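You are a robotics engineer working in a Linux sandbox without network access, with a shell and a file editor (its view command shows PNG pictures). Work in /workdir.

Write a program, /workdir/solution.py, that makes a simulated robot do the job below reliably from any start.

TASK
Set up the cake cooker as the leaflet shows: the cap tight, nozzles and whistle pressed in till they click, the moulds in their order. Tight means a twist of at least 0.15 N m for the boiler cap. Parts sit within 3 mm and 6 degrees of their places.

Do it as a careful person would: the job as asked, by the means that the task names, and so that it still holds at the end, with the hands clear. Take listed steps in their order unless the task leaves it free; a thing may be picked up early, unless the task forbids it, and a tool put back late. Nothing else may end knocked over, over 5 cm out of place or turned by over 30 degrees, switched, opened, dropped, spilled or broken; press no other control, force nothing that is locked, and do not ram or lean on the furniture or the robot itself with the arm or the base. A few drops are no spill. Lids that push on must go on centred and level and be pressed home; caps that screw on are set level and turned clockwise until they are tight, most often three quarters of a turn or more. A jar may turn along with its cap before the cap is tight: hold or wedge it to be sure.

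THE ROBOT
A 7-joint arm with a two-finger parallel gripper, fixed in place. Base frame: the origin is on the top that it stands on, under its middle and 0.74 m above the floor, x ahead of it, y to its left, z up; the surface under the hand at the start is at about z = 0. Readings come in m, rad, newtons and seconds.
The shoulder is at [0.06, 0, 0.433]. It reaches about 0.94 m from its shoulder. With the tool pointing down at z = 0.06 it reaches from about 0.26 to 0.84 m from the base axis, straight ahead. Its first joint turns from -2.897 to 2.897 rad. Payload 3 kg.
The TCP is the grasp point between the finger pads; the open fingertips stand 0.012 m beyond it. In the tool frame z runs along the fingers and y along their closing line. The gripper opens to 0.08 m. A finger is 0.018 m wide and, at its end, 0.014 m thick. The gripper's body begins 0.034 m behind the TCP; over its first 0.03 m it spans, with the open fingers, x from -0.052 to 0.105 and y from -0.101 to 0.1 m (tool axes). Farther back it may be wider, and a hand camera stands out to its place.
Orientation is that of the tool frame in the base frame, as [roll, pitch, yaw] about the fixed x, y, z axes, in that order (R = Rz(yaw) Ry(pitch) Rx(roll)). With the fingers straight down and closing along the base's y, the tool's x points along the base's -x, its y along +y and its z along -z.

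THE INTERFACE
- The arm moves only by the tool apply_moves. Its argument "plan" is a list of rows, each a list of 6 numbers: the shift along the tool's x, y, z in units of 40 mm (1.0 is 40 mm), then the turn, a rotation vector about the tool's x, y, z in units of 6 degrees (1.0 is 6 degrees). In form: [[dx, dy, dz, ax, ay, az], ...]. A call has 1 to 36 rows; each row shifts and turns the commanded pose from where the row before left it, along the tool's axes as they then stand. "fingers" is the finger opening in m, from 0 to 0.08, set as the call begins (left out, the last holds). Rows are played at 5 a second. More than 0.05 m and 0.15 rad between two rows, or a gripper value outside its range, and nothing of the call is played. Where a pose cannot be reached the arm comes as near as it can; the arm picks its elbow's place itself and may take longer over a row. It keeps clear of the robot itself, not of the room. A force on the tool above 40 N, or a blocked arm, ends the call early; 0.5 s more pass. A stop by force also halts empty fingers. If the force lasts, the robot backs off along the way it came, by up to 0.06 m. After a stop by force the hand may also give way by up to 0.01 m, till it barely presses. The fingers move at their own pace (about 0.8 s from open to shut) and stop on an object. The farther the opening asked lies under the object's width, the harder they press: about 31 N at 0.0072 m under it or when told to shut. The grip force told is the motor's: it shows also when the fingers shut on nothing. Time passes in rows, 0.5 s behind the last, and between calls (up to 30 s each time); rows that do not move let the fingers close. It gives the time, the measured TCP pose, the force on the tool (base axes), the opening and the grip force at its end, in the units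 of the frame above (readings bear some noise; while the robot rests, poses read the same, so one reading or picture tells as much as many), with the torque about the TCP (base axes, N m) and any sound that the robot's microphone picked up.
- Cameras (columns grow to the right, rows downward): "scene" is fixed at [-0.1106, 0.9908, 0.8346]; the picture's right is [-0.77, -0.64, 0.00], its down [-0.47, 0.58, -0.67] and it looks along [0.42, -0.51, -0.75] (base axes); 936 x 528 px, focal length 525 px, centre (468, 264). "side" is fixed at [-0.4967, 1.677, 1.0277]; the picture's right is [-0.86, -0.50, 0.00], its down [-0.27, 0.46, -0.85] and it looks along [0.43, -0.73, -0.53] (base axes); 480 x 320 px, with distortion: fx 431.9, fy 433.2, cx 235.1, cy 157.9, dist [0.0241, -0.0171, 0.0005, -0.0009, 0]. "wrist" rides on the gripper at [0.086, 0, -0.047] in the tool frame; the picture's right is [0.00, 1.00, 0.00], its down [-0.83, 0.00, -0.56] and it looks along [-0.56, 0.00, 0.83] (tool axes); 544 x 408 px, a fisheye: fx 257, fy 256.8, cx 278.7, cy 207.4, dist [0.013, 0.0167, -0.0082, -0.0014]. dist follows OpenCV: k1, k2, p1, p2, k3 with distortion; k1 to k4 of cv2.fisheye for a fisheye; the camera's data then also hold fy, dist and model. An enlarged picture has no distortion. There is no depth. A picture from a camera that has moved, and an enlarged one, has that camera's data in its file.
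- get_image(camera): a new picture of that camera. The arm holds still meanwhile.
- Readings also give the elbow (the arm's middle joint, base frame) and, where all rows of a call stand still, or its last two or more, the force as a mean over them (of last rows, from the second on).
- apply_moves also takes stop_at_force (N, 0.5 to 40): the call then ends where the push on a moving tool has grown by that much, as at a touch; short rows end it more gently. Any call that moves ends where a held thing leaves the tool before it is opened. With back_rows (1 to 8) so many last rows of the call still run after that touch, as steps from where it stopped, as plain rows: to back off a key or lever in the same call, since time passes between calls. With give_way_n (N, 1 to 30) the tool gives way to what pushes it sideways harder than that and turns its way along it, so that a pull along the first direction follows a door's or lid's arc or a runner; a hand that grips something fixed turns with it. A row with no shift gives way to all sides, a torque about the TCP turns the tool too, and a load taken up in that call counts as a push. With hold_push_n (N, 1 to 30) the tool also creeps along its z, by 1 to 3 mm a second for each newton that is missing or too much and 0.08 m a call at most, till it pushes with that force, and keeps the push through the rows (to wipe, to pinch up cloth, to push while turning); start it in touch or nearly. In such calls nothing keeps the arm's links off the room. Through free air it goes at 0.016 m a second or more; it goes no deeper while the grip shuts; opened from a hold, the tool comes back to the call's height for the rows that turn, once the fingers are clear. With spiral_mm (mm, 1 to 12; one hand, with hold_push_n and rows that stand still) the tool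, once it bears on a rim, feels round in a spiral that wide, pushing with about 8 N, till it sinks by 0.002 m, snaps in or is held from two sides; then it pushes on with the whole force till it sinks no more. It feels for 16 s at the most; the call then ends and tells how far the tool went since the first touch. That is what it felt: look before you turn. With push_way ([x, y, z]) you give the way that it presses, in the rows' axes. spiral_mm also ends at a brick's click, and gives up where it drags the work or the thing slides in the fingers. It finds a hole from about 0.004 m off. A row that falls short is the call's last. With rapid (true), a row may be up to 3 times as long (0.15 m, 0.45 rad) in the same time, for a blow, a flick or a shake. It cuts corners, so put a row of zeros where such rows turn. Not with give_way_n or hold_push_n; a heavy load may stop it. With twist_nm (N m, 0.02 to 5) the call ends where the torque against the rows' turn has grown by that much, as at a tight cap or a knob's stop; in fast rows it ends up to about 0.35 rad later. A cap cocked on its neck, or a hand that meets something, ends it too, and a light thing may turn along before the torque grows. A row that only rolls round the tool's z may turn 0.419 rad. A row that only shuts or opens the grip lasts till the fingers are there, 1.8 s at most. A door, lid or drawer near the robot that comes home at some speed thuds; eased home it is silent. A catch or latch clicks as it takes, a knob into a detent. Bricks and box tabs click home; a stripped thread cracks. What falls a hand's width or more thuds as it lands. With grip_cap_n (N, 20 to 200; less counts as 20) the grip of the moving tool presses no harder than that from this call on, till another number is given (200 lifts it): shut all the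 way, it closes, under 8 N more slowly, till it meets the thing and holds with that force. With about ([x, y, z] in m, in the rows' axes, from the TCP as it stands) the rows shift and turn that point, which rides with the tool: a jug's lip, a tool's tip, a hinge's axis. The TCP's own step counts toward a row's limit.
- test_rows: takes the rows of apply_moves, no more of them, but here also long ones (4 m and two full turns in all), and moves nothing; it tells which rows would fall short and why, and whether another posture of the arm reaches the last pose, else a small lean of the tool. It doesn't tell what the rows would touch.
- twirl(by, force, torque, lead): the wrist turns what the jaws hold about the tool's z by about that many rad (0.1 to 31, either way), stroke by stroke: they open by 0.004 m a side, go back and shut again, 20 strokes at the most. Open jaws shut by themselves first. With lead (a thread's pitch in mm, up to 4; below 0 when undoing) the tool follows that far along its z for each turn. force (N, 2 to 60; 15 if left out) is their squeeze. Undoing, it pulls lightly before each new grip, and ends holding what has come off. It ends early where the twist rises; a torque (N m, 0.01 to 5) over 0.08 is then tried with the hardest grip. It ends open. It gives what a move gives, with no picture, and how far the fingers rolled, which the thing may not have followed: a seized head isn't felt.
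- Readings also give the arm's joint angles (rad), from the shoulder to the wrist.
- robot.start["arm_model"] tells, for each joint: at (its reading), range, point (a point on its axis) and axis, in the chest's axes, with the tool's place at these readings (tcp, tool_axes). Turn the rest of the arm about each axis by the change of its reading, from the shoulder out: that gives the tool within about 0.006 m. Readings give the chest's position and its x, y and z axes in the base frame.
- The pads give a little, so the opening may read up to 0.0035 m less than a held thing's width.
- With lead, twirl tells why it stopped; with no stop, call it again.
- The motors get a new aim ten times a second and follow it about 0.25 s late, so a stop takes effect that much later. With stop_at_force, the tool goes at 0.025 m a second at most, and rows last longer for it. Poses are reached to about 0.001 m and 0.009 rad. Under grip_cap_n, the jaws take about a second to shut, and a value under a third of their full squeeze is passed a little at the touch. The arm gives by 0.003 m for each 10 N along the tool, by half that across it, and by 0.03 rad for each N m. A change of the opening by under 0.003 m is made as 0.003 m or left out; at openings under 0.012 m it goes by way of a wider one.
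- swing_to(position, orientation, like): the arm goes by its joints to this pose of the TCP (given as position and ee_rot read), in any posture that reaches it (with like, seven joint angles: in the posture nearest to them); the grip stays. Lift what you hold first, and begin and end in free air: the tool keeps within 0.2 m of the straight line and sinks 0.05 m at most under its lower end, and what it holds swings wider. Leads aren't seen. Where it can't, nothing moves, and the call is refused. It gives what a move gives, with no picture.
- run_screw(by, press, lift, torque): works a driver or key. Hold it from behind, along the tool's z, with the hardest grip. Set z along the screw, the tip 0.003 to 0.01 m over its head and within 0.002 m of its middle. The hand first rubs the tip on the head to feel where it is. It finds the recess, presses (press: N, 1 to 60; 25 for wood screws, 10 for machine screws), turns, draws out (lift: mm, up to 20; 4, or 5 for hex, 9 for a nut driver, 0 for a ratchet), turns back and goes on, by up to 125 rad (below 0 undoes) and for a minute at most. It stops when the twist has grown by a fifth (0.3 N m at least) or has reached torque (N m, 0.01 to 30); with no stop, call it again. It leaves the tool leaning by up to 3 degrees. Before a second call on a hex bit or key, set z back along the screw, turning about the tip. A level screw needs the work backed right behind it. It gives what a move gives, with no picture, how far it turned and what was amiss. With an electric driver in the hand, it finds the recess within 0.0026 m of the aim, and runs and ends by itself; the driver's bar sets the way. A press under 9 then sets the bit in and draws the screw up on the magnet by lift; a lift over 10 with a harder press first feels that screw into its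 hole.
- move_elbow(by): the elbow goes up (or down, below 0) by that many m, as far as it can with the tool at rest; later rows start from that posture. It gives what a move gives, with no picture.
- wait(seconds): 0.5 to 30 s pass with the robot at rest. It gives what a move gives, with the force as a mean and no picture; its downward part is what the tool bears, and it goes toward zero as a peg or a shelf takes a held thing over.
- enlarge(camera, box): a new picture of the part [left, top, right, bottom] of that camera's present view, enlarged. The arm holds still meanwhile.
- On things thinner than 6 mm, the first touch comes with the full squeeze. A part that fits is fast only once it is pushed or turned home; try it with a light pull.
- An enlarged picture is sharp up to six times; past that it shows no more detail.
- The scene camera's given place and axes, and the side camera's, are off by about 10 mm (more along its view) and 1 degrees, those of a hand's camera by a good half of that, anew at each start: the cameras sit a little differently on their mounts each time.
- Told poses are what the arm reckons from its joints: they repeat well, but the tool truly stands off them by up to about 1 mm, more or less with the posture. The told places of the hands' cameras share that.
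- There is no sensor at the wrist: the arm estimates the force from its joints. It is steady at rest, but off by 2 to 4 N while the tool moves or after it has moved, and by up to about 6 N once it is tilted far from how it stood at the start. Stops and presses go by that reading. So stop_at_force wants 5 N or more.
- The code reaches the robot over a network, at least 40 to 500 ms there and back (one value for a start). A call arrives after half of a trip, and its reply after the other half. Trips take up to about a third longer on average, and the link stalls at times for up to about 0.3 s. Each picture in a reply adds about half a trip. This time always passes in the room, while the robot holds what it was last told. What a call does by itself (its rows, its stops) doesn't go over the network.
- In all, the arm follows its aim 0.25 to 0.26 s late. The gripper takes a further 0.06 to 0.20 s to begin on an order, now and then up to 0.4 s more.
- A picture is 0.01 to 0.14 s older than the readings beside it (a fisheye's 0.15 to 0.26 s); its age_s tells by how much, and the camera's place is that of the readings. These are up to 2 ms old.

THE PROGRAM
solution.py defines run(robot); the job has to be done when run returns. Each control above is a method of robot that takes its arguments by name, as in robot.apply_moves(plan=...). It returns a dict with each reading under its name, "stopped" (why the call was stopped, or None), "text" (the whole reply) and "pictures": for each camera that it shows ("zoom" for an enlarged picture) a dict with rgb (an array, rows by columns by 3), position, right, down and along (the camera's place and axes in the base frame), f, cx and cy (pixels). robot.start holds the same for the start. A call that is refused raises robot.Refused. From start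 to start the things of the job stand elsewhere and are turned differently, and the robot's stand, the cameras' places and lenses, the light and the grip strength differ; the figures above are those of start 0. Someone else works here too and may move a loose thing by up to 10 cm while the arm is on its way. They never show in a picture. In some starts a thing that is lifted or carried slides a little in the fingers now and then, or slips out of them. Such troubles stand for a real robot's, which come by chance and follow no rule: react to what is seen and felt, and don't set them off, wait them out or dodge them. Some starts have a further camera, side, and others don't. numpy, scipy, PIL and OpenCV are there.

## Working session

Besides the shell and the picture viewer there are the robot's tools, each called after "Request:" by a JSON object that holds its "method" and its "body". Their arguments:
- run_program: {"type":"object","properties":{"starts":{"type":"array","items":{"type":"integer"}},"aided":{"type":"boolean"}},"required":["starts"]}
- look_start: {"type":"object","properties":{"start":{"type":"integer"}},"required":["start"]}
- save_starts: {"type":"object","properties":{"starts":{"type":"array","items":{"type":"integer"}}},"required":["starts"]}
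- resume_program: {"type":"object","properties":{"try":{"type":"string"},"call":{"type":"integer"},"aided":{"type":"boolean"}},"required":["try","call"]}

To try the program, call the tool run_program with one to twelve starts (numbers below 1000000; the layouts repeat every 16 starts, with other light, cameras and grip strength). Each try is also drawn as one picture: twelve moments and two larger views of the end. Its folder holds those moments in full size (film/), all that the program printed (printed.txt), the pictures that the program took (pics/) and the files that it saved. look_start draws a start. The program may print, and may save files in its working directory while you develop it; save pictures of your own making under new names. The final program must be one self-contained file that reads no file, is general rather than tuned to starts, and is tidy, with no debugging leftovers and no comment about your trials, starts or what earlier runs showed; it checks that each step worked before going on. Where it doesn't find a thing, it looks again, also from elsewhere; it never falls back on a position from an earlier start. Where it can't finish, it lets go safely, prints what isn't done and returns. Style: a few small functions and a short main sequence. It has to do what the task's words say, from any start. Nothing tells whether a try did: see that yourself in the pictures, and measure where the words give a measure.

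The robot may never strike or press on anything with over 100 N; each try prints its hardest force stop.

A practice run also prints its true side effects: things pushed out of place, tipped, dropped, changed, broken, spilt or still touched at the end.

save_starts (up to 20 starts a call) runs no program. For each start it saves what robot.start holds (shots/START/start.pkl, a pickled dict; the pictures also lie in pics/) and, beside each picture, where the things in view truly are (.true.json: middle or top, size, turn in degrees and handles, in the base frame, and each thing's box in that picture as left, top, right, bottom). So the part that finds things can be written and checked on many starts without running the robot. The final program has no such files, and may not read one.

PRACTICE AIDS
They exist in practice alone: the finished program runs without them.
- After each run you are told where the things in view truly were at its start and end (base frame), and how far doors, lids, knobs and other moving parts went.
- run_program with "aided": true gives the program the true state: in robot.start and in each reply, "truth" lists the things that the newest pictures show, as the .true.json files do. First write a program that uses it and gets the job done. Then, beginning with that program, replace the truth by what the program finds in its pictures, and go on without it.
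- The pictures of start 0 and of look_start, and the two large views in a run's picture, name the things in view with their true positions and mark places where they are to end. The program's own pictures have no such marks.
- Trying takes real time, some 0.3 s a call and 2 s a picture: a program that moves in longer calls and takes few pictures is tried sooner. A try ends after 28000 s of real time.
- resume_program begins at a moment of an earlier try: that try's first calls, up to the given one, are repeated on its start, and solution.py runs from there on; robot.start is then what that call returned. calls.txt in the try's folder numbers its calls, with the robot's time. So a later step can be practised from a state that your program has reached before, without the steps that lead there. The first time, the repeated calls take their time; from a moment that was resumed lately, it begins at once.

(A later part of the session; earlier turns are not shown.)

```bash
cd /workdir && cat solution.py | head -c 29000
```

```text
"""Sets up the cake cooker as its leaflet shows.

Every part is a solid of revolution. The hand camera finds the parts by fitting their outlines
to its pictures; a small model of hand, arm and table picks grips that touch nothing else.
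Lengths are in metres, but the tables of sizes are in millimetres.
"""
import collections
import contextlib
import functools
import itertools

import cv2
import numpy as np
from scipy.spatial.transform import Rotation

MM = 0.001
UP = np.array([0.0, 0.0, 1.0])


class Trouble(Exception):
    """A step did not work out; place is where to look for the reason, if that is not under the hand."""

    def __init__(self, message, place=None):
        super().__init__(message)
        self.place = place


class Lost(Trouble):
    """A part is nowhere to be seen."""


# ---------------------------------------------------------------- geometry

def unit(v):
    return v / np.maximum(np.linalg.norm(v, axis=-1, keepdims=True), 1e-12)


def turn(vector):
    return Rotation.from_rotvec(vector).as_matrix()


def heading(yaw):
    return np.stack([np.cos(yaw), np.sin(yaw), np.zeros_like(yaw)], -1)


def angle_between(a, b):
    return np.degrees(np.arccos(np.clip(np.sum(a * b, -1), -1, 1)))


def frame_about(axis, toward):
    """Axes (as columns) with z along axis and x as near to toward as can be."""
    y = unit(np.cross(axis, toward + np.array([1e-7, 2e-7, 3e-7])))
    return np.stack([np.cross(y, axis), y, axis + 0 * y], -1)


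class Pose:
    """A place and a set of axes (the columns of R)."""

    def __init__(self, p, R):
        self.p, self.R = np.array(p, float), np.array(R, float)

    def __matmul__(self, other):
        return Pose(self.out(other.p), self.R @ other.R)

    def inverse(self):
        return Pose(-self.p @ self.R, self.R.T)

    def out(self, points):
        return points @ self.R.T + self.p

    def into(self, points):
        return (points - self.p) @ self.R

    def shifted(self, by):
        return Pose(self.p + by, self.R)

    @property
    def axis(self):
        return self.R[:, 2]


class Box:
    """A block between two corners (mm)."""

    def __init__(self, low, high):
        self.low, self.high = np.minimum(low, high) * MM, np.maximum(low, high) * MM
        self.middle = (self.low + self.high) / 2
        self.reach = np.linalg.norm(self.high - self.middle)

    def distance(self, points):
        d = np.abs(points - self.middle) - (self.high - self.middle)
        return np.linalg.norm(np.maximum(d, 0), axis=-1) + np.minimum(d.max(-1), 0)

    def hides(self, points, eye):
        ray = eye - points + 1e-9
        a, b = (self.low - points) / ray, (self.high - points) / ray
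        enter, leave = np.minimum(a, b).max(-1), np.maximum(a, b).min(-1)
        return (leave > np.maximum(enter, MM / np.linalg.norm(ray, axis=-1))) & (enter < 1)

    def skin(self, step):
        """Points spread over the faces."""
        ticks = [np.linspace(a, b, int((b - a) / step) + 2) for a, b in zip(self.low, self.high)]
        faces = [[t[[0, -1]] if i == across else t for i, t in enumerate(ticks)] for across in range(3)]
        return np.vstack([np.stack(np.meshgrid(*face), -1).reshape(-1, 3) for face in faces])

    def outline(self, eye):
        """Points on the rim of the top face, and the rim's direction there."""
        (x0, y0, _), (x1, y1, z) = self.low, self.high
        corners = np.array([[x0, y0, z], [x1, y0, z], [x1, y1, z], [x0, y1, z]])
        sides = np.roll(corners, -1, 0) - corners
        share = np.linspace(0.06, 0.94, 20)[:, None, None]
        return (corners + share * sides).reshape(-1, 3), np.tile(unit(sides), (20, 1))


class Lathe:
    """A solid of revolution about z, from its (radius, height) profile in mm.

    rings are the circles that show as edges; paint tells the colour of some circles on its skin.
    """
    CELL = 0.25 * MM
    BORDER = 0.06

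    def __init__(self, profile, rings, paint=()):
        self.profile, self.rings = np.array(profile) * MM, np.array(rings) * MM
        self.paint = [(r * MM, h * MM, colour) for r, h, colour in paint]
        self.radius, self.height = self.profile.max(0)
        self.middle = UP * self.height / 2
        self.reach = np.hypot(self.radius, self.height / 2)
        size = (np.array([self.height + 2 * self.BORDER, self.radius + self.BORDER]) / self.CELL)
        solid = np.zeros(size.astype(int), np.uint8)
        corners = np.round((self.profile + [0, self.BORDER]) / self.CELL).astype(np.int32)
        cv2.fillPoly(solid, [corners], 1)
        outside, inside = (cv2.distanceTransform(m, cv2.DIST_L2, 0) for m in (1 - solid, solid))
        self.field = (outside - np.maximum(inside - 1, 0)) * self.CELL

    def distance(self, points):
        row = ((points[..., 2] + self.BORDER) / self.CELL + 0.5).astype(int)
        column = (np.hypot(points[..., 0], points[..., 1]) / self.CELL + 0.5).astype(int)
        return self.field[row.clip(0, self.field.shape[0] - 1), column.clip(0, self.field.shape[1] - 1)]

    def hides(self, points, eye):
        ray = unit(eye - points)
        nearest = np.sum((self.middle - points) * ray, -1, keepdims=True)
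        steps = np.maximum(nearest + np.arange(-self.reach, self.reach, MM), 0)
        return (self.distance(points[:, None] + ray[:, None] * steps[..., None]) < -0.2 * MM).any(1)

    def skin(self, step):
        stretches = [np.linspace(a, b, int(np.linalg.norm(b - a) / step) + 2)
                     for a, b in zip(self.profile, self.profile[1:])]
        return np.vstack([circle(r, h, step)[0] for r, h in np.vstack(stretches)])

    def outline(self, eye):
        """The points on edges and flanks that show from eye, and the edges' directions there."""
        lines = [circle(r, h, 3 * MM) for r, h in self.rings]
        lines += [line for a, b in zip(self.profile, self.profile[1:]) for line in flanks(a, b, eye)]
        points, ways = (np.vstack(column) for column in zip(*lines))
        shown = ~self.hides(points, eye)
        return points[shown], ways[shown]

    def patches(self, eye):
        """The painted points that show from eye, and their colours."""
        circles = [circle(r, h, 8 * MM)[0] for r, h, _ in self.paint]
        colours = np.repeat([colour for _, _, colour in self.paint], [len(c) for c in circles])
        points = np.vstack(circles)
        facing = self.distance(points + 2 * MM * unit(eye - points)) - self.distance(points) > 0.7 * MM
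        shown = facing & ~self.hides(points, eye)
        return points[shown], colours[shown]


def circle(radius, height, step):
    around = np.linspace(0, 2 * np.pi, max(8, int(2 * np.pi * radius / step)), endpoint=False)
    return radius * heading(around) + height * UP, heading(around + np.pi / 2)


def flanks(start, end, eye):
    """The two lines along which a rising stretch of a profile turns away from eye."""
    (r0, h0), (dr, dh) = start, end - start
    if dh < 4 * MM:
        return []
    cosine = (r0 + dr / dh * (eye[2] - h0)) / max(np.hypot(eye[0], eye[1]), 1e-6)
    if abs(cosine) > 0.95:
        return []
    share = np.linspace(0.1, 0.9, max(2, int(dh * np.sqrt(1 - eye[2] ** 2 / (eye @ eye)) / (3 * MM))))[:, None]
    lines = []
    for side in (-1, 1):
        out = heading(np.arctan2(eye[1], eye[0]) + side * np.arccos(cosine))
        way = dr * out + dh * UP
        lines.append((r0 * out + h0 * UP + share * way, np.tile(unit(way), (len(share), 1))))
    return lines


class Thing:
    """A shape at a pose."""

    def __init__(self, kind, shape, pose):
        self.kind, self.shape, self.pose = kind, shape, pose

    def at(self, pose):
        return Thing(self.kind, self.shape, pose)

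    @property
    def middle(self):
        return self.pose.out(self.shape.middle)

    @property
    def tilt(self):
        return angle_between(self.pose.axis, UP)

    def distance(self, points):
        return self.shape.distance(self.pose.into(points))

    def skin(self, step):
        return self.pose.out(self.shape.skin(step))

    def hides(self, points, eye):
        ray = unit(eye - points)
        near = np.linalg.norm(np.cross(self.middle - points, ray), axis=-1) < self.shape.reach
        if near.any():
            near[near] = self.shape.hides(self.pose.into(points[near]), self.pose.into(eye))
        return near

    def outline(self, eye):
        points, ways = self.shape.outline(self.pose.into(eye))
        return self.pose.out(points), ways @ self.pose.R.T


class Group:
    """Things that make one rigid shape; paint is a list of (points in mm, colour)."""

    def __init__(self, members, paint=()):
        self.members, self.paint = list(members), paint
        self.middle = self.members[0].middle
        self.reach = max(np.linalg.norm(m.middle - self.middle) + m.shape.reach for m in self.members)

    def distance(self, points):
        return np.min([m.distance(points) for m in self.members], 0)

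    def skin(self, step):
        return np.vstack([m.skin(step) for m in self.members])

    def hides(self, points, eye):
        return np.any([m.hides(points, eye) for m in self.members], 0)

    def outline(self, eye):
        points, ways = (np.vstack(column) for column in zip(*(m.outline(eye) for m in self.members)))
        shown = ~self.hides(points + MM * unit(eye - points), eye)
        return points[shown], ways[shown]

    def patches(self, eye):
        return (np.vstack([points for points, _ in self.paint]) * MM,
                np.repeat([colour for _, colour in self.paint], [len(points) for points, _ in self.paint]))


# ---------------------------------------------------------------- what the things look like

RED, GREEN, PINK, YELLOW, BRASS, GLARE, WOOD, BROWN, DARK, GREY, ORANGE, PINE = (1 << bit for bit in range(12))
TINTED = RED | GREEN | PINK | YELLOW | BRASS | WOOD | BROWN | ORANGE | PINE


def mould(colour, band):
    return Lathe([(0, 18), (15, 18), (15, 0), (20, 0), (20, 68), (15, 68), (15, 66), (0, 66)],
                 [(15, 0), (19.9, 0), (20.2, 16), (20.2, 42), (19.9, 68), (15, 68)],
                 [(4, 66, colour), (10, 66, colour), (20.3, 22, band), (20.3, 36, band), (20, 55, WOOD),
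                  (15, 6, WOOD | BROWN)])


def socket(outer, inner, chamfer, height, floor):
    mouth = [(inner + chamfer, height), (inner, height - chamfer)][:2 if chamfer else 1]
    return Lathe([(0, 0), (outer, 0), (outer, height), *mouth, (inner, floor), (0, floor)],
                 [(outer, 0), (outer, height), *mouth])


SHAPES = {
    "cap": Lathe([(0, 15), (15.5, 15), (15.5, 0), (18.8, 0), (18.8, 17), (17.6, 18), (0, 18)],
                 [(15.5, 0), (18.8, 0), (18.8, 17), (17.6, 18)],
                 [(6, 18, RED), (13, 18, RED), (18.8, 9, RED | BROWN), (8, 15, RED | BROWN)]),
    "pusher": Lathe([(0, 0), (4.5, 0), (5.5, 1), (5.5, 70), (11, 70), (13, 72), (13, 82), (11, 84), (0, 84)],
                    [(5.5, 0.5), (12.9, 72), (12.9, 82), (11, 84)],
                    [(5.5, h, BROWN) for h in (10, 25, 40, 55)] + [(13, 77, BROWN), (6, 84, BROWN)]),
    "whistle": Lathe([(0, 0), (5, 0), (6, 1), (6, 18), (9, 18), (9, 100), (0, 100)],
                     [(9, 18), (9.3, 70), (9.3, 88), (9, 100), (5.5, 100.3)],
                     [(9.3, 76, RED), (9.3, 79, RED), (9.3, 82, RED), (9, 45, WOOD), (2, 100.3, DARK | GREY)]),
    "nozzle": Lathe([(0, 0), (5, 0), (6, 1), (6, 12), (21.7, 12), (21.7, 15), (14.1, 15), (14.1, 28),
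                     (12.1, 30), (0, 30)],
                    [(6, 1), (21.7, 12), (21.7, 15), (14.1, 15), (14.1, 28), (12.1, 30), (3, 30.3)],
                    [(r, h, BRASS | GLARE) for r, h in ((18, 15), (14.1, 22), (8, 30), (14, 12))]),
    "lid": Lathe([(0, 13), (22, 13), (22, 0), (23.8, 0), (23.8, 14), (7.5, 24), (7.5, 35.5), (6, 37), (0, 37)],
                 [(23.8, 0), (23.8, 14), (7.5, 24), (7.5, 35.5)],
                 [(19, 17, GREY), (12, 21.3, GREY), (7.5, 30, DARK), (3, 37, DARK | GREY), (10, 13, GREY | DARK)]),
    "green mould": mould(GREEN, GREEN),
    "pink mould": mould(PINK, PINK),
    "yellow mould": mould(YELLOW, YELLOW | BRASS),
}

# For each part: its telling colours, where on its axis they show (standing, toppled),
# and the tilts (degrees) at which the part can come to rest, the likelier ones first.
MARKS = {
    "cap": ([RED], 16, 9, [(0, 180), (20, 90, 160)]),
    "whistle": ([RED], 79, 79, [(0,), (90,)]),
    "pusher": ([BROWN], 80, 77, [(0,), (84, 180)]),
    "nozzle": ([BRASS, BRASS | GLARE], 20, 16, [(0, 35), (20, 50, 120, 180)]),
    "green mould": ([GREEN], 66, 29, [(0, 180), (90,)]),
    "pink mould": ([PINK], 66, 29, [(0, 180), (90,)]),
    "yellow mould": ([YELLOW], 66, 29, [(0, 180), (90,)]),
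    "lid": ([GREY | DARK], 20, 16, [(0,), (15, 90, 128)]),
}

MOULDS = ["green mould", "pink mould", "yellow mould"]

# For holding a part by its top: its width between the fingers, and how far down its axis the fingertips may go.
TOPS = {"cap": (36.8, 3), "whistle": (18, 72), "pusher": (26, 66), "nozzle": (28.2, 16.5), "lid": (15, 25.5),
        **dict.fromkeys(MOULDS, (40, 44))}
CAP_WIDTH = TOPS["cap"][0] * MM

# For turning a part over: its width, between which heights it has that, and the tilts to set it down at, best first.
WAISTS = {"cap": (36.8, (0, 17), (0, 25, 90, 100)), "whistle": (18, (18, 100), (90,)), "pusher": (11, (1, 70), (84,)),
          "nozzle": (43.4, (12, 15), (35, 55, 120)), "lid": (47.6, (0, 14), (0, 20, 40, 128)),
          **dict.fromkeys(MOULDS, (40, (0, 68), (0, 90)))}


def member(shape, x=0, y=0, z=0, R=np.eye(3)):
    return Thing("member", shape, Pose(np.array([x, y, z]) * MM, R))


def spread(xs, ys, z):
    return np.array([(x, y, z) for x in xs for y in ys], float)


def around(x, y, z):
    """Points just outside a rectangle."""
    return np.vstack([spread([-x, x], [-0.6 * y, 0, 0.6 * y], z), spread([-0.6 * x, 0, 0.6 * x], [-y, y], z)])


# The boiler's x runs from left to right as the leaflet shows it, its y to the back.
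BOILER_TOP, SOCKET_TOP = 85, 99
NECK, PUSHER_SOCKET, WHISTLE_SOCKET = (80, 44), (-5, 46), (-85, 46)
NOZZLE_SOCKETS = [(-75, -32), (0, -32), (75, -32)]
BOILER = Group([member(Box((-116.7, -71.6, 0), (116.7, 71.6, BOILER_TOP - 1.3))),
                member(socket(13.9, 10.6, 0, 14, 1), *NECK, BOILER_TOP)]
               + [member(socket(11, 6.4, 1.5, 14, 1), *at, BOILER_TOP)
                  for at in [PUSHER_SOCKET, WHISTLE_SOCKET, *NOZZLE_SOCKETS]],
               [(spread([-105, -40, 40, 105], [-60, 5, 62], BOILER_TOP), GREY),
                (around(140, 95, BOILER_TOP), TINTED)])

BOARD = Group([member(Box((-140, -150, 0), (140, 150, 9)))]
              + [member(socket(9.7, 6.5, 1, 16, 0), *at, 9)
                 for at in [(-80, -85), (0, -85), (80, -85), (0, 85), (-80, 85)]],
              [(spread([-120, -40, 40, 120], [-130, 0, 130], 9), PINE), (around(160, 170, 9), ~PINE)])

TRAY = Group([member(Box((-139, -149, 0), (139, 149, 4)))],
             [(spread([-120, -40, 40, 120], [-130, 0, 130], 4), ORANGE), (around(160, 170, 4), ~ORANGE)])

# The leaflet's face leans back from its foot; on the face, x runs to the right and y upwards.
FACE = Pose([0, 0, 0.0055], turn([np.radians(60), 0, 0]))


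def printed(*places):
    return FACE.out(np.array([(x, y, 0) for x, y in places]) * MM) / MM


LEAFLET = Group([Thing("member", Box((-210, 0, -3), (210, 300, 0)), FACE),
                 member(Box((-210, 30, 0), (210, 193, 3))), member(Box((-100, 110, 0), (100, 150, 200)))],
                [(printed(*itertools.product((-190, -100, 0, 100, 190), (12, 120))), GREY),
                 (printed((22, 51), (58, 41), (-178, 187), (-142, 177)), GREEN), (printed((-53, 207), (-21, 258)), RED),
                 (spread([-190, -95, 0, 95, 190], [-20], 0), TINTED), (spread([-235, 235], [10], 0), TINTED)])

FURNISHINGS = {"boiler": BOILER, "leaflet": LEAFLET, "board": BOARD, "tray": TRAY}

ROBOT_STAND = member(Box((-195, -150, 0), (160, 222, 100)))

# The leaflet's steps, by its panels. Each part has its place on the boiler, the height to which its foot is
# lowered (mm), how far it slides down to there, and how it is fastened.
Step = collections.namedtuple("Step", "panel kind place height depth fastening")
CAP = Step(2, "cap", NECK, 93, 6, "thread")
STEPS = [CAP,
         Step(3, "whistle", WHISTLE_SOCKET, 85, 14, "click"),
         Step(3, "pusher", PUSHER_SOCKET, 85, 14, None),
         *(Step(4, "nozzle", place, 87, 12, "click") for place in NOZZLE_SOCKETS),
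         *(Step(5, kind, place, 102, 15, None) for kind, place in zip(MOULDS, NOZZLE_SOCKETS)),
         *(Step(6, "lid", place, 157, 13, None) for place in NOZZLE_SOCKETS)]
THREAD_PITCH, THREAD_LENGTH, TIGHT_TWIST = 3 * MM, 6 * MM, 0.25

# The hand, its camera and its flange, in the tool's frame.
HAND_BODY = Box((-21, -103, -34), (21, 103, -70))
HAND = [HAND_BODY, Box((-30, -103, -70), (30, 103, -125)), Box((-53, -18, -44), (-26, 18, -83)),
        member(Box((-14, -17, -14), (14, 17, 14)), 96, 0, -71, turn([0, -0.6, 0])),
        member(Box((-32, -8, -6), (32, 8, 6)), 58, 0, -86, turn([0, -0.42, 0])),
        Box((-46, -90, -108), (46, 90, -160)), Box((-48, -48, -160), (48, 48, -280))]

# The wrist joint lies behind the tool and to one side; its housing's middle line swings round with the elbow.
WRIST_BACK, WRIST_JOINT, WRIST_RADIUS = 0.207, np.array([0.088, 0, 0]), 0.058
WRIST_SPINE = np.vstack([turn(np.radians([-15, 15, 45])[:, None] * UP) @ (WRIST_JOINT + [0, y, 0]) for y in (0, 0.075)])


@functools.cache
def finger_boxes(opening_mm):
    half, steps = opening_mm / 2, [(12, -8, 9, 14), (-8, -20, 10, 21), (-20, -34, 10.5, 26)]
    return [Box((-wide, side * half, z0), (wide, side * (half + thick), z1))
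            for side in (-1, 1) for z0, z1, wide, thick in steps]


# ---------------------------------------------------------------- pictures

CAMERA = Pose([0.0855, 0, -0.0467], np.array([[0, 1, 0], [-0.8267, 0, -0.5626], [-0.5626, 0, 0.8267]]).T)
AIM_DOUBT = 0.006


class Lens:
    """What is learnt about a camera: how it sits off its told place, and its colour cast."""

    def __init__(self):
        self.offset, self.gains = Pose(np.zeros(3), np.eye(3)), np.ones(3, np.float32)

    def balance(self, views):
        """Takes the least warm of the bright pixels for grey."""
        pixels = np.vstack([view.picture["rgb"][::4, ::4].reshape(-1, 3) for view in views]).astype(float)
        pixels = pixels[(pixels.min(1) > 60) & (pixels.max(1) < 250)]
        coolness = pixels[:, 2] / pixels[:, 0]
        low, high = np.percentile(coolness, [85, 97])
        grey = pixels[(coolness >= low) & (coolness <= high)].mean(0)
        self.gains = (grey.mean() / grey).astype(np.float32)


class View:
    """A picture without distortion, with its camera and the gripper's opening (None: no hand in view)."""

    def __init__(self, picture, lens, opening=None):
        self.picture, self.lens, self.opening = picture, lens, opening
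        axes = np.array([picture[name] for name in ("right", "down", "along")]).T
        self.told = Pose(picture["position"], Rotation.from_matrix(axes).as_matrix())
        self.f, self.centre = picture["f"], np.array([picture["cx"], picture["cy"]]) - 0.5
        self.size = np.array(picture["rgb"].shape[1::-1])
        self.smooth = cv2.GaussianBlur(picture["rgb"].astype(np.float32), (0, 0), 0.8)
        self.slants = functools.cache(self.slants)

    @property
    def pose(self):
        return self.told @ self.lens.offset

    @property
    def eye(self):
        return self.pose.p

    def project(self, points):
        q = self.pose.into(points)
        return self.f * q[..., :2] / np.maximum(q[..., 2:], 1e-3) + self.centre

    def pixels_per_mm(self, point):
        return self.f * MM / max(self.pose.into(point)[2], 0.02)

    def inside(self, pixels):
        return ((pixels > 3) & (pixels < self.size - 4)).all(-1)

    def shows(self, points, others=()):
        """Which points are in the picture and behind neither the hand nor one of the others."""
        shown = self.inside(self.project(points))
        if self.opening is not None:
            tool = self.told @ CAMERA.inverse()
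            for box in [HAND_BODY, *finger_boxes(round(self.opening / MM))]:
                shown &= ~box.hides(tool.into(points), tool.into(self.eye))
        for other in others:
            shown &= ~other.hides(points, self.eye)
        return shown

    def colours(self):
        """For each pixel, the bits of the colour names that it may go by."""
        balanced = self.smooth * self.lens.gains / 255
        balanced = np.where(self.smooth > 250, balanced.max(-1, keepdims=True), balanced)
        hue, sat, value = cv2.split(cv2.cvtColor(balanced, cv2.COLOR_RGB2HSV))
        hue = np.where(hue > 270, hue - 360, hue)
        light = value / np.percentile(value, 70)
        glare = (value > 0.9) & (hue > 43) & (hue < 70) & (sat > 0.1)
        tint = sat * value ** 2
        table_tint = np.percentile(np.r_[tint[(hue > 22) & (hue < 62) & (sat > 0.15)], 1], 35)
        rules = {RED: (hue > -10) & (hue < 15) & (sat > 0.38),
                 GREEN: (hue > 66) & (hue < 160) & (sat > 0.15),
                 PINK: (hue > -60) & (hue < 2) & (sat > 0.12),
                 YELLOW: (hue > 39) & (hue < 68) & (sat > 0.42) | glare & (hue > 46),
                 BRASS: (hue > 30) & (hue < 68) & (sat > 0.6),
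                 GLARE: glare,
                 WOOD: (hue > 20) & (hue < 52) & (sat > 0.2),
                 BROWN: (hue > 0) & ((hue < 34) & (sat > 0.45) & (light < 0.75)
                                     | (hue < 24) & (sat > 0.2) & (light < 1)),
                 DARK: (light < 0.5) & ((sat < 0.55) | (light < 0.25)),
                 GREY: (sat < 0.2) & (light > 0.3),
                 ORANGE: (hue > 10) & (hue < 30) & (sat > 0.45),
                 PINE: (hue > 30) & (hue < 62) & (tint > 1.65 * table_tint) | glare}
        return sum(mask.astype(np.int16) * np.int16(bit) for bit, mask in rules.items())

    def shades(self):
        """The picture as its edges are sought in it: tints, which shadows don't change, count for more than light."""
        logs = np.log(self.smooth + 20)
        return 0.85 * self.smooth + 180 * (logs - logs.mean(-1, keepdims=True))

    def slants(self, blur):
        """The direction of edges, as cosine and sine of twice its angle; zero where there is no edge."""
        gx, gy = (cv2.Sobel(self.shades, cv2.CV_32F, *order, scale=1 / 8) for order in ((1, 0), (0, 1)))
        xx, yy, xy = ((a * b).sum(-1) for a, b in ((gx, gx), (gy, gy), (gx, gy)))
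        slant = np.dstack([yy - xx, -2 * xy]) / (xx + yy + 36)[..., None]
        return cv2.GaussianBlur(slant, (0, 0), blur) * np.float32(blur ** 0.5)


def sample(image, pixels, how=cv2.INTER_LINEAR):
    """The image's values at an array of pixels; zero outside."""
    flat = pixels.reshape(-1, 2).astype(np.float32)
    padded = np.pad(flat, ((0, 1024 - len(flat) % 1024), (0, 0))).reshape(-1, 1024, 2)
    values = cv2.remap(image, padded, None, how).reshape(-1, *image.shape[2:])
    return values[:len(flat)].reshape(pixels.shape[:-1] + image.shape[2:])


def edge_agreement(view, pixels, ways, blur):
    """How well the picture's edges run along the given ways at the given pixels."""
    cosine, sine = np.moveaxis(sample(view.slants(blur), pixels), -1, 0)
    x, y = ways[..., 0], ways[..., 1]
    return (cosine * (x * x - y * y) + sine * 2 * x * y) / (x * x + y * y + 1e-12)


def is_among(bits, colours):
    """Whether pixels have one of the colours; ~colours asks that they have none of them."""
    return np.where(colours > 0, bits & colours > 0, bits & ~colours == 0)


def has_colour(view, pixels, colours):
    return is_among(sample(view.colours, pixels, cv2.INTER_NEAREST), colours)


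# ---------------------------------------------------------------- fitting a model to pictures

def ticks(reach, step):
    return np.arange(-round(reach / step), round(reach / step) + 1) * step


def square_grid(reach, step):
    return np.stack(np.meshgrid(ticks(reach, step), ticks(reach, step)), -1).reshape(-1, 2)


def sketch(thing, view, others):
    """The outline that shows in view: its points, their pixels, its directions there, and the share shown."""
    points, ways = thing.outline(view.eye)
    shown = view.shows(points, others)
    pixels = view.project(points[shown])
    return points[shown], pixels, unit(view.project(points[shown] + 1e-4 * ways[shown]) - pixels), shown.mean()


def best_shift(view, pixels, ways, reach):
    """The shifts (pixels) that slide, turn and stretch a whole outline onto the picture's edges."""
    blur, every = (1 if reach < 6 else 2 if reach < 12 else 4 if reach < 36 else 8), len(pixels) // 150 + 1
    spokes = pixels - pixels.mean(0)
    radius = np.linalg.norm(spokes, axis=1).mean()
    warps = np.array([(spin * spokes[:, ::-1] * [1, -1] + stretch * spokes) / radius
                      for spin in ticks(min(reach / 2, 0.08 * radius), blur)
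                      for stretch in ticks(min(reach / 4, 0.04 * radius), blur)])
    slides = square_grid(reach, blur)
    moved = (pixels + warps)[:, None, ::every] + slides[:, None]
    score = edge_agreement(view, moved, ways[::every], blur).mean(-1) - 0.03 * np.sum((slides / reach) ** 2, 1)
    warp, slide = np.unravel_index(np.argmax(score), score.shape)
    return warps[warp] + slides[slide]


def match_edges(view, pixels, ways, reach):
    """Looks across each model edge for the picture's edge: its offset in pixels and its weight."""
    steps = np.arange(-np.ceil(reach) - 1.5, np.ceil(reach) + 1.6, 0.5)
    line = pixels[:, None] + (ways[:, ::-1] * [1, -1])[:, None] * steps[:, None]
    shades = sum(sample(view.shades, line + shift * ways[:, None]) for shift in (-1, 0, 1)) / 3
    slope, steps = np.linalg.norm(shades[:, 2:] - shades[:, :-2], axis=-1), steps[2:-2]
    before, here, after = slope[:, :-2], slope[:, 1:-1], slope[:, 2:]
    aligned = edge_agreement(view, line[:, 2:-2], ways[:, None], 0.5) > 0.08
    strength = np.where((here >= before) & (here > after) & aligned, here / (here + 12), 0)
    best = np.argmax(strength * np.exp(-(steps / reach) ** 2), 1)
    a, b, c, weight = (np.take_along_axis(v, best[:, None], 1)[:, 0] for v in (before, here, after, strength))
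    return np.where(weight > 0, steps[best] + 0.25 * (a - c) / np.minimum(a - 2 * b + c, -1e-6), 0), weight


def edge_equations(thing, view, others, reach_mm):
    """Linear equations, in mm, for the shift and the turn about its middle that bring thing onto the picture."""
    points, pixels, ways, share = sketch(thing, view, others)
    if share < 0.25 and len(points) < 80:
        return np.zeros((0, 6)), np.zeros(0)
    scale, normals, shift = view.pixels_per_mm(thing.middle), ways[:, ::-1] * [1, -1], np.zeros(2)
    if reach_mm > 3:
        shift, reach_mm = best_shift(view, pixels, ways, reach_mm * scale), 1.5 + reach_mm / 5
    reach = np.clip(reach_mm * scale, 1.5, 30)
    offset, weight = match_edges(view, pixels + shift, ways, reach)
    slope = np.stack([np.sum((view.project(points + 1e-5 * e) - pixels) * normals, -1) for e in np.eye(3)], -1) * 100
    rows = np.hstack([slope, np.cross((points - thing.middle) / MM, slope)])
    weight = weight / (1 + (2.5 * offset / reach) ** 2) / max(1.0, 0.15 * scale)
    return rows * weight[:, None], (offset + np.sum(normals * shift, 1)) * weight


def nudged(thing, step):
    spin = turn(step[3:])
    return thing.at(Pose(thing.middle + spin @ (thing.pose.p - thing.middle) + step[:3] * MM, spin @ thing.pose.R))


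RESTING = (20, 20, 5, 0.3, 0.3, 0.5)
LEVEL = (20, 20, 5, 1e-5, 1e-5, 0.5)
HELD = (3, 3, 3, 0.1, 0.1, 0.5)
ON_TABLE = (20, 20, 1e-3, 1e-5, 1e-5, 0.5)


def fit(thing, views, others, slack, reaches=(6, 3, 2, 1.5, 1, 0.7, 0.7)):
    """Moves thing till its outline lies on the pictures' edges; slack is how far (mm, rad) it may be off."""
    prior, moved = np.diag(1 / np.array(slack, float)), np.zeros(6)
    for reach in reaches:
        rows, offsets = zip(*(edge_equations(thing, view, others, reach) for view in views), (prior, -prior @ moved))
        step = np.linalg.lstsq(np.vstack(rows), np.concatenate(offsets), rcond=None)[0]
        thing, moved = nudged(thing, step), moved + step
    return thing


def aligning_shift(view, pixels, ways):
    """The slight shift (pixels) of an outline that makes up for the doubt about where the camera points."""
    reach = AIM_DOUBT * view.f
    offset, weight = match_edges(view, pixels, ways, reach)
    rows = ways[:, ::-1] * [1, -1] * weight[:, None]
    return np.linalg.solve(rows.T @ rows + 0.3 * np.eye(2), rows.T @ (offset * weight)).clip(-reach, reach)


def likeness(thing, view, others=()):
    """How well a picture bears thing out (0 to 1), and the share of thing that it can show."""
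    _, pixels, ways, share = sketch(thing, view, others)
    if len(pixels) < 12:
        return 0.0, 0.0
    near = max(1.0, 0.4 * view.pixels_per_m
```

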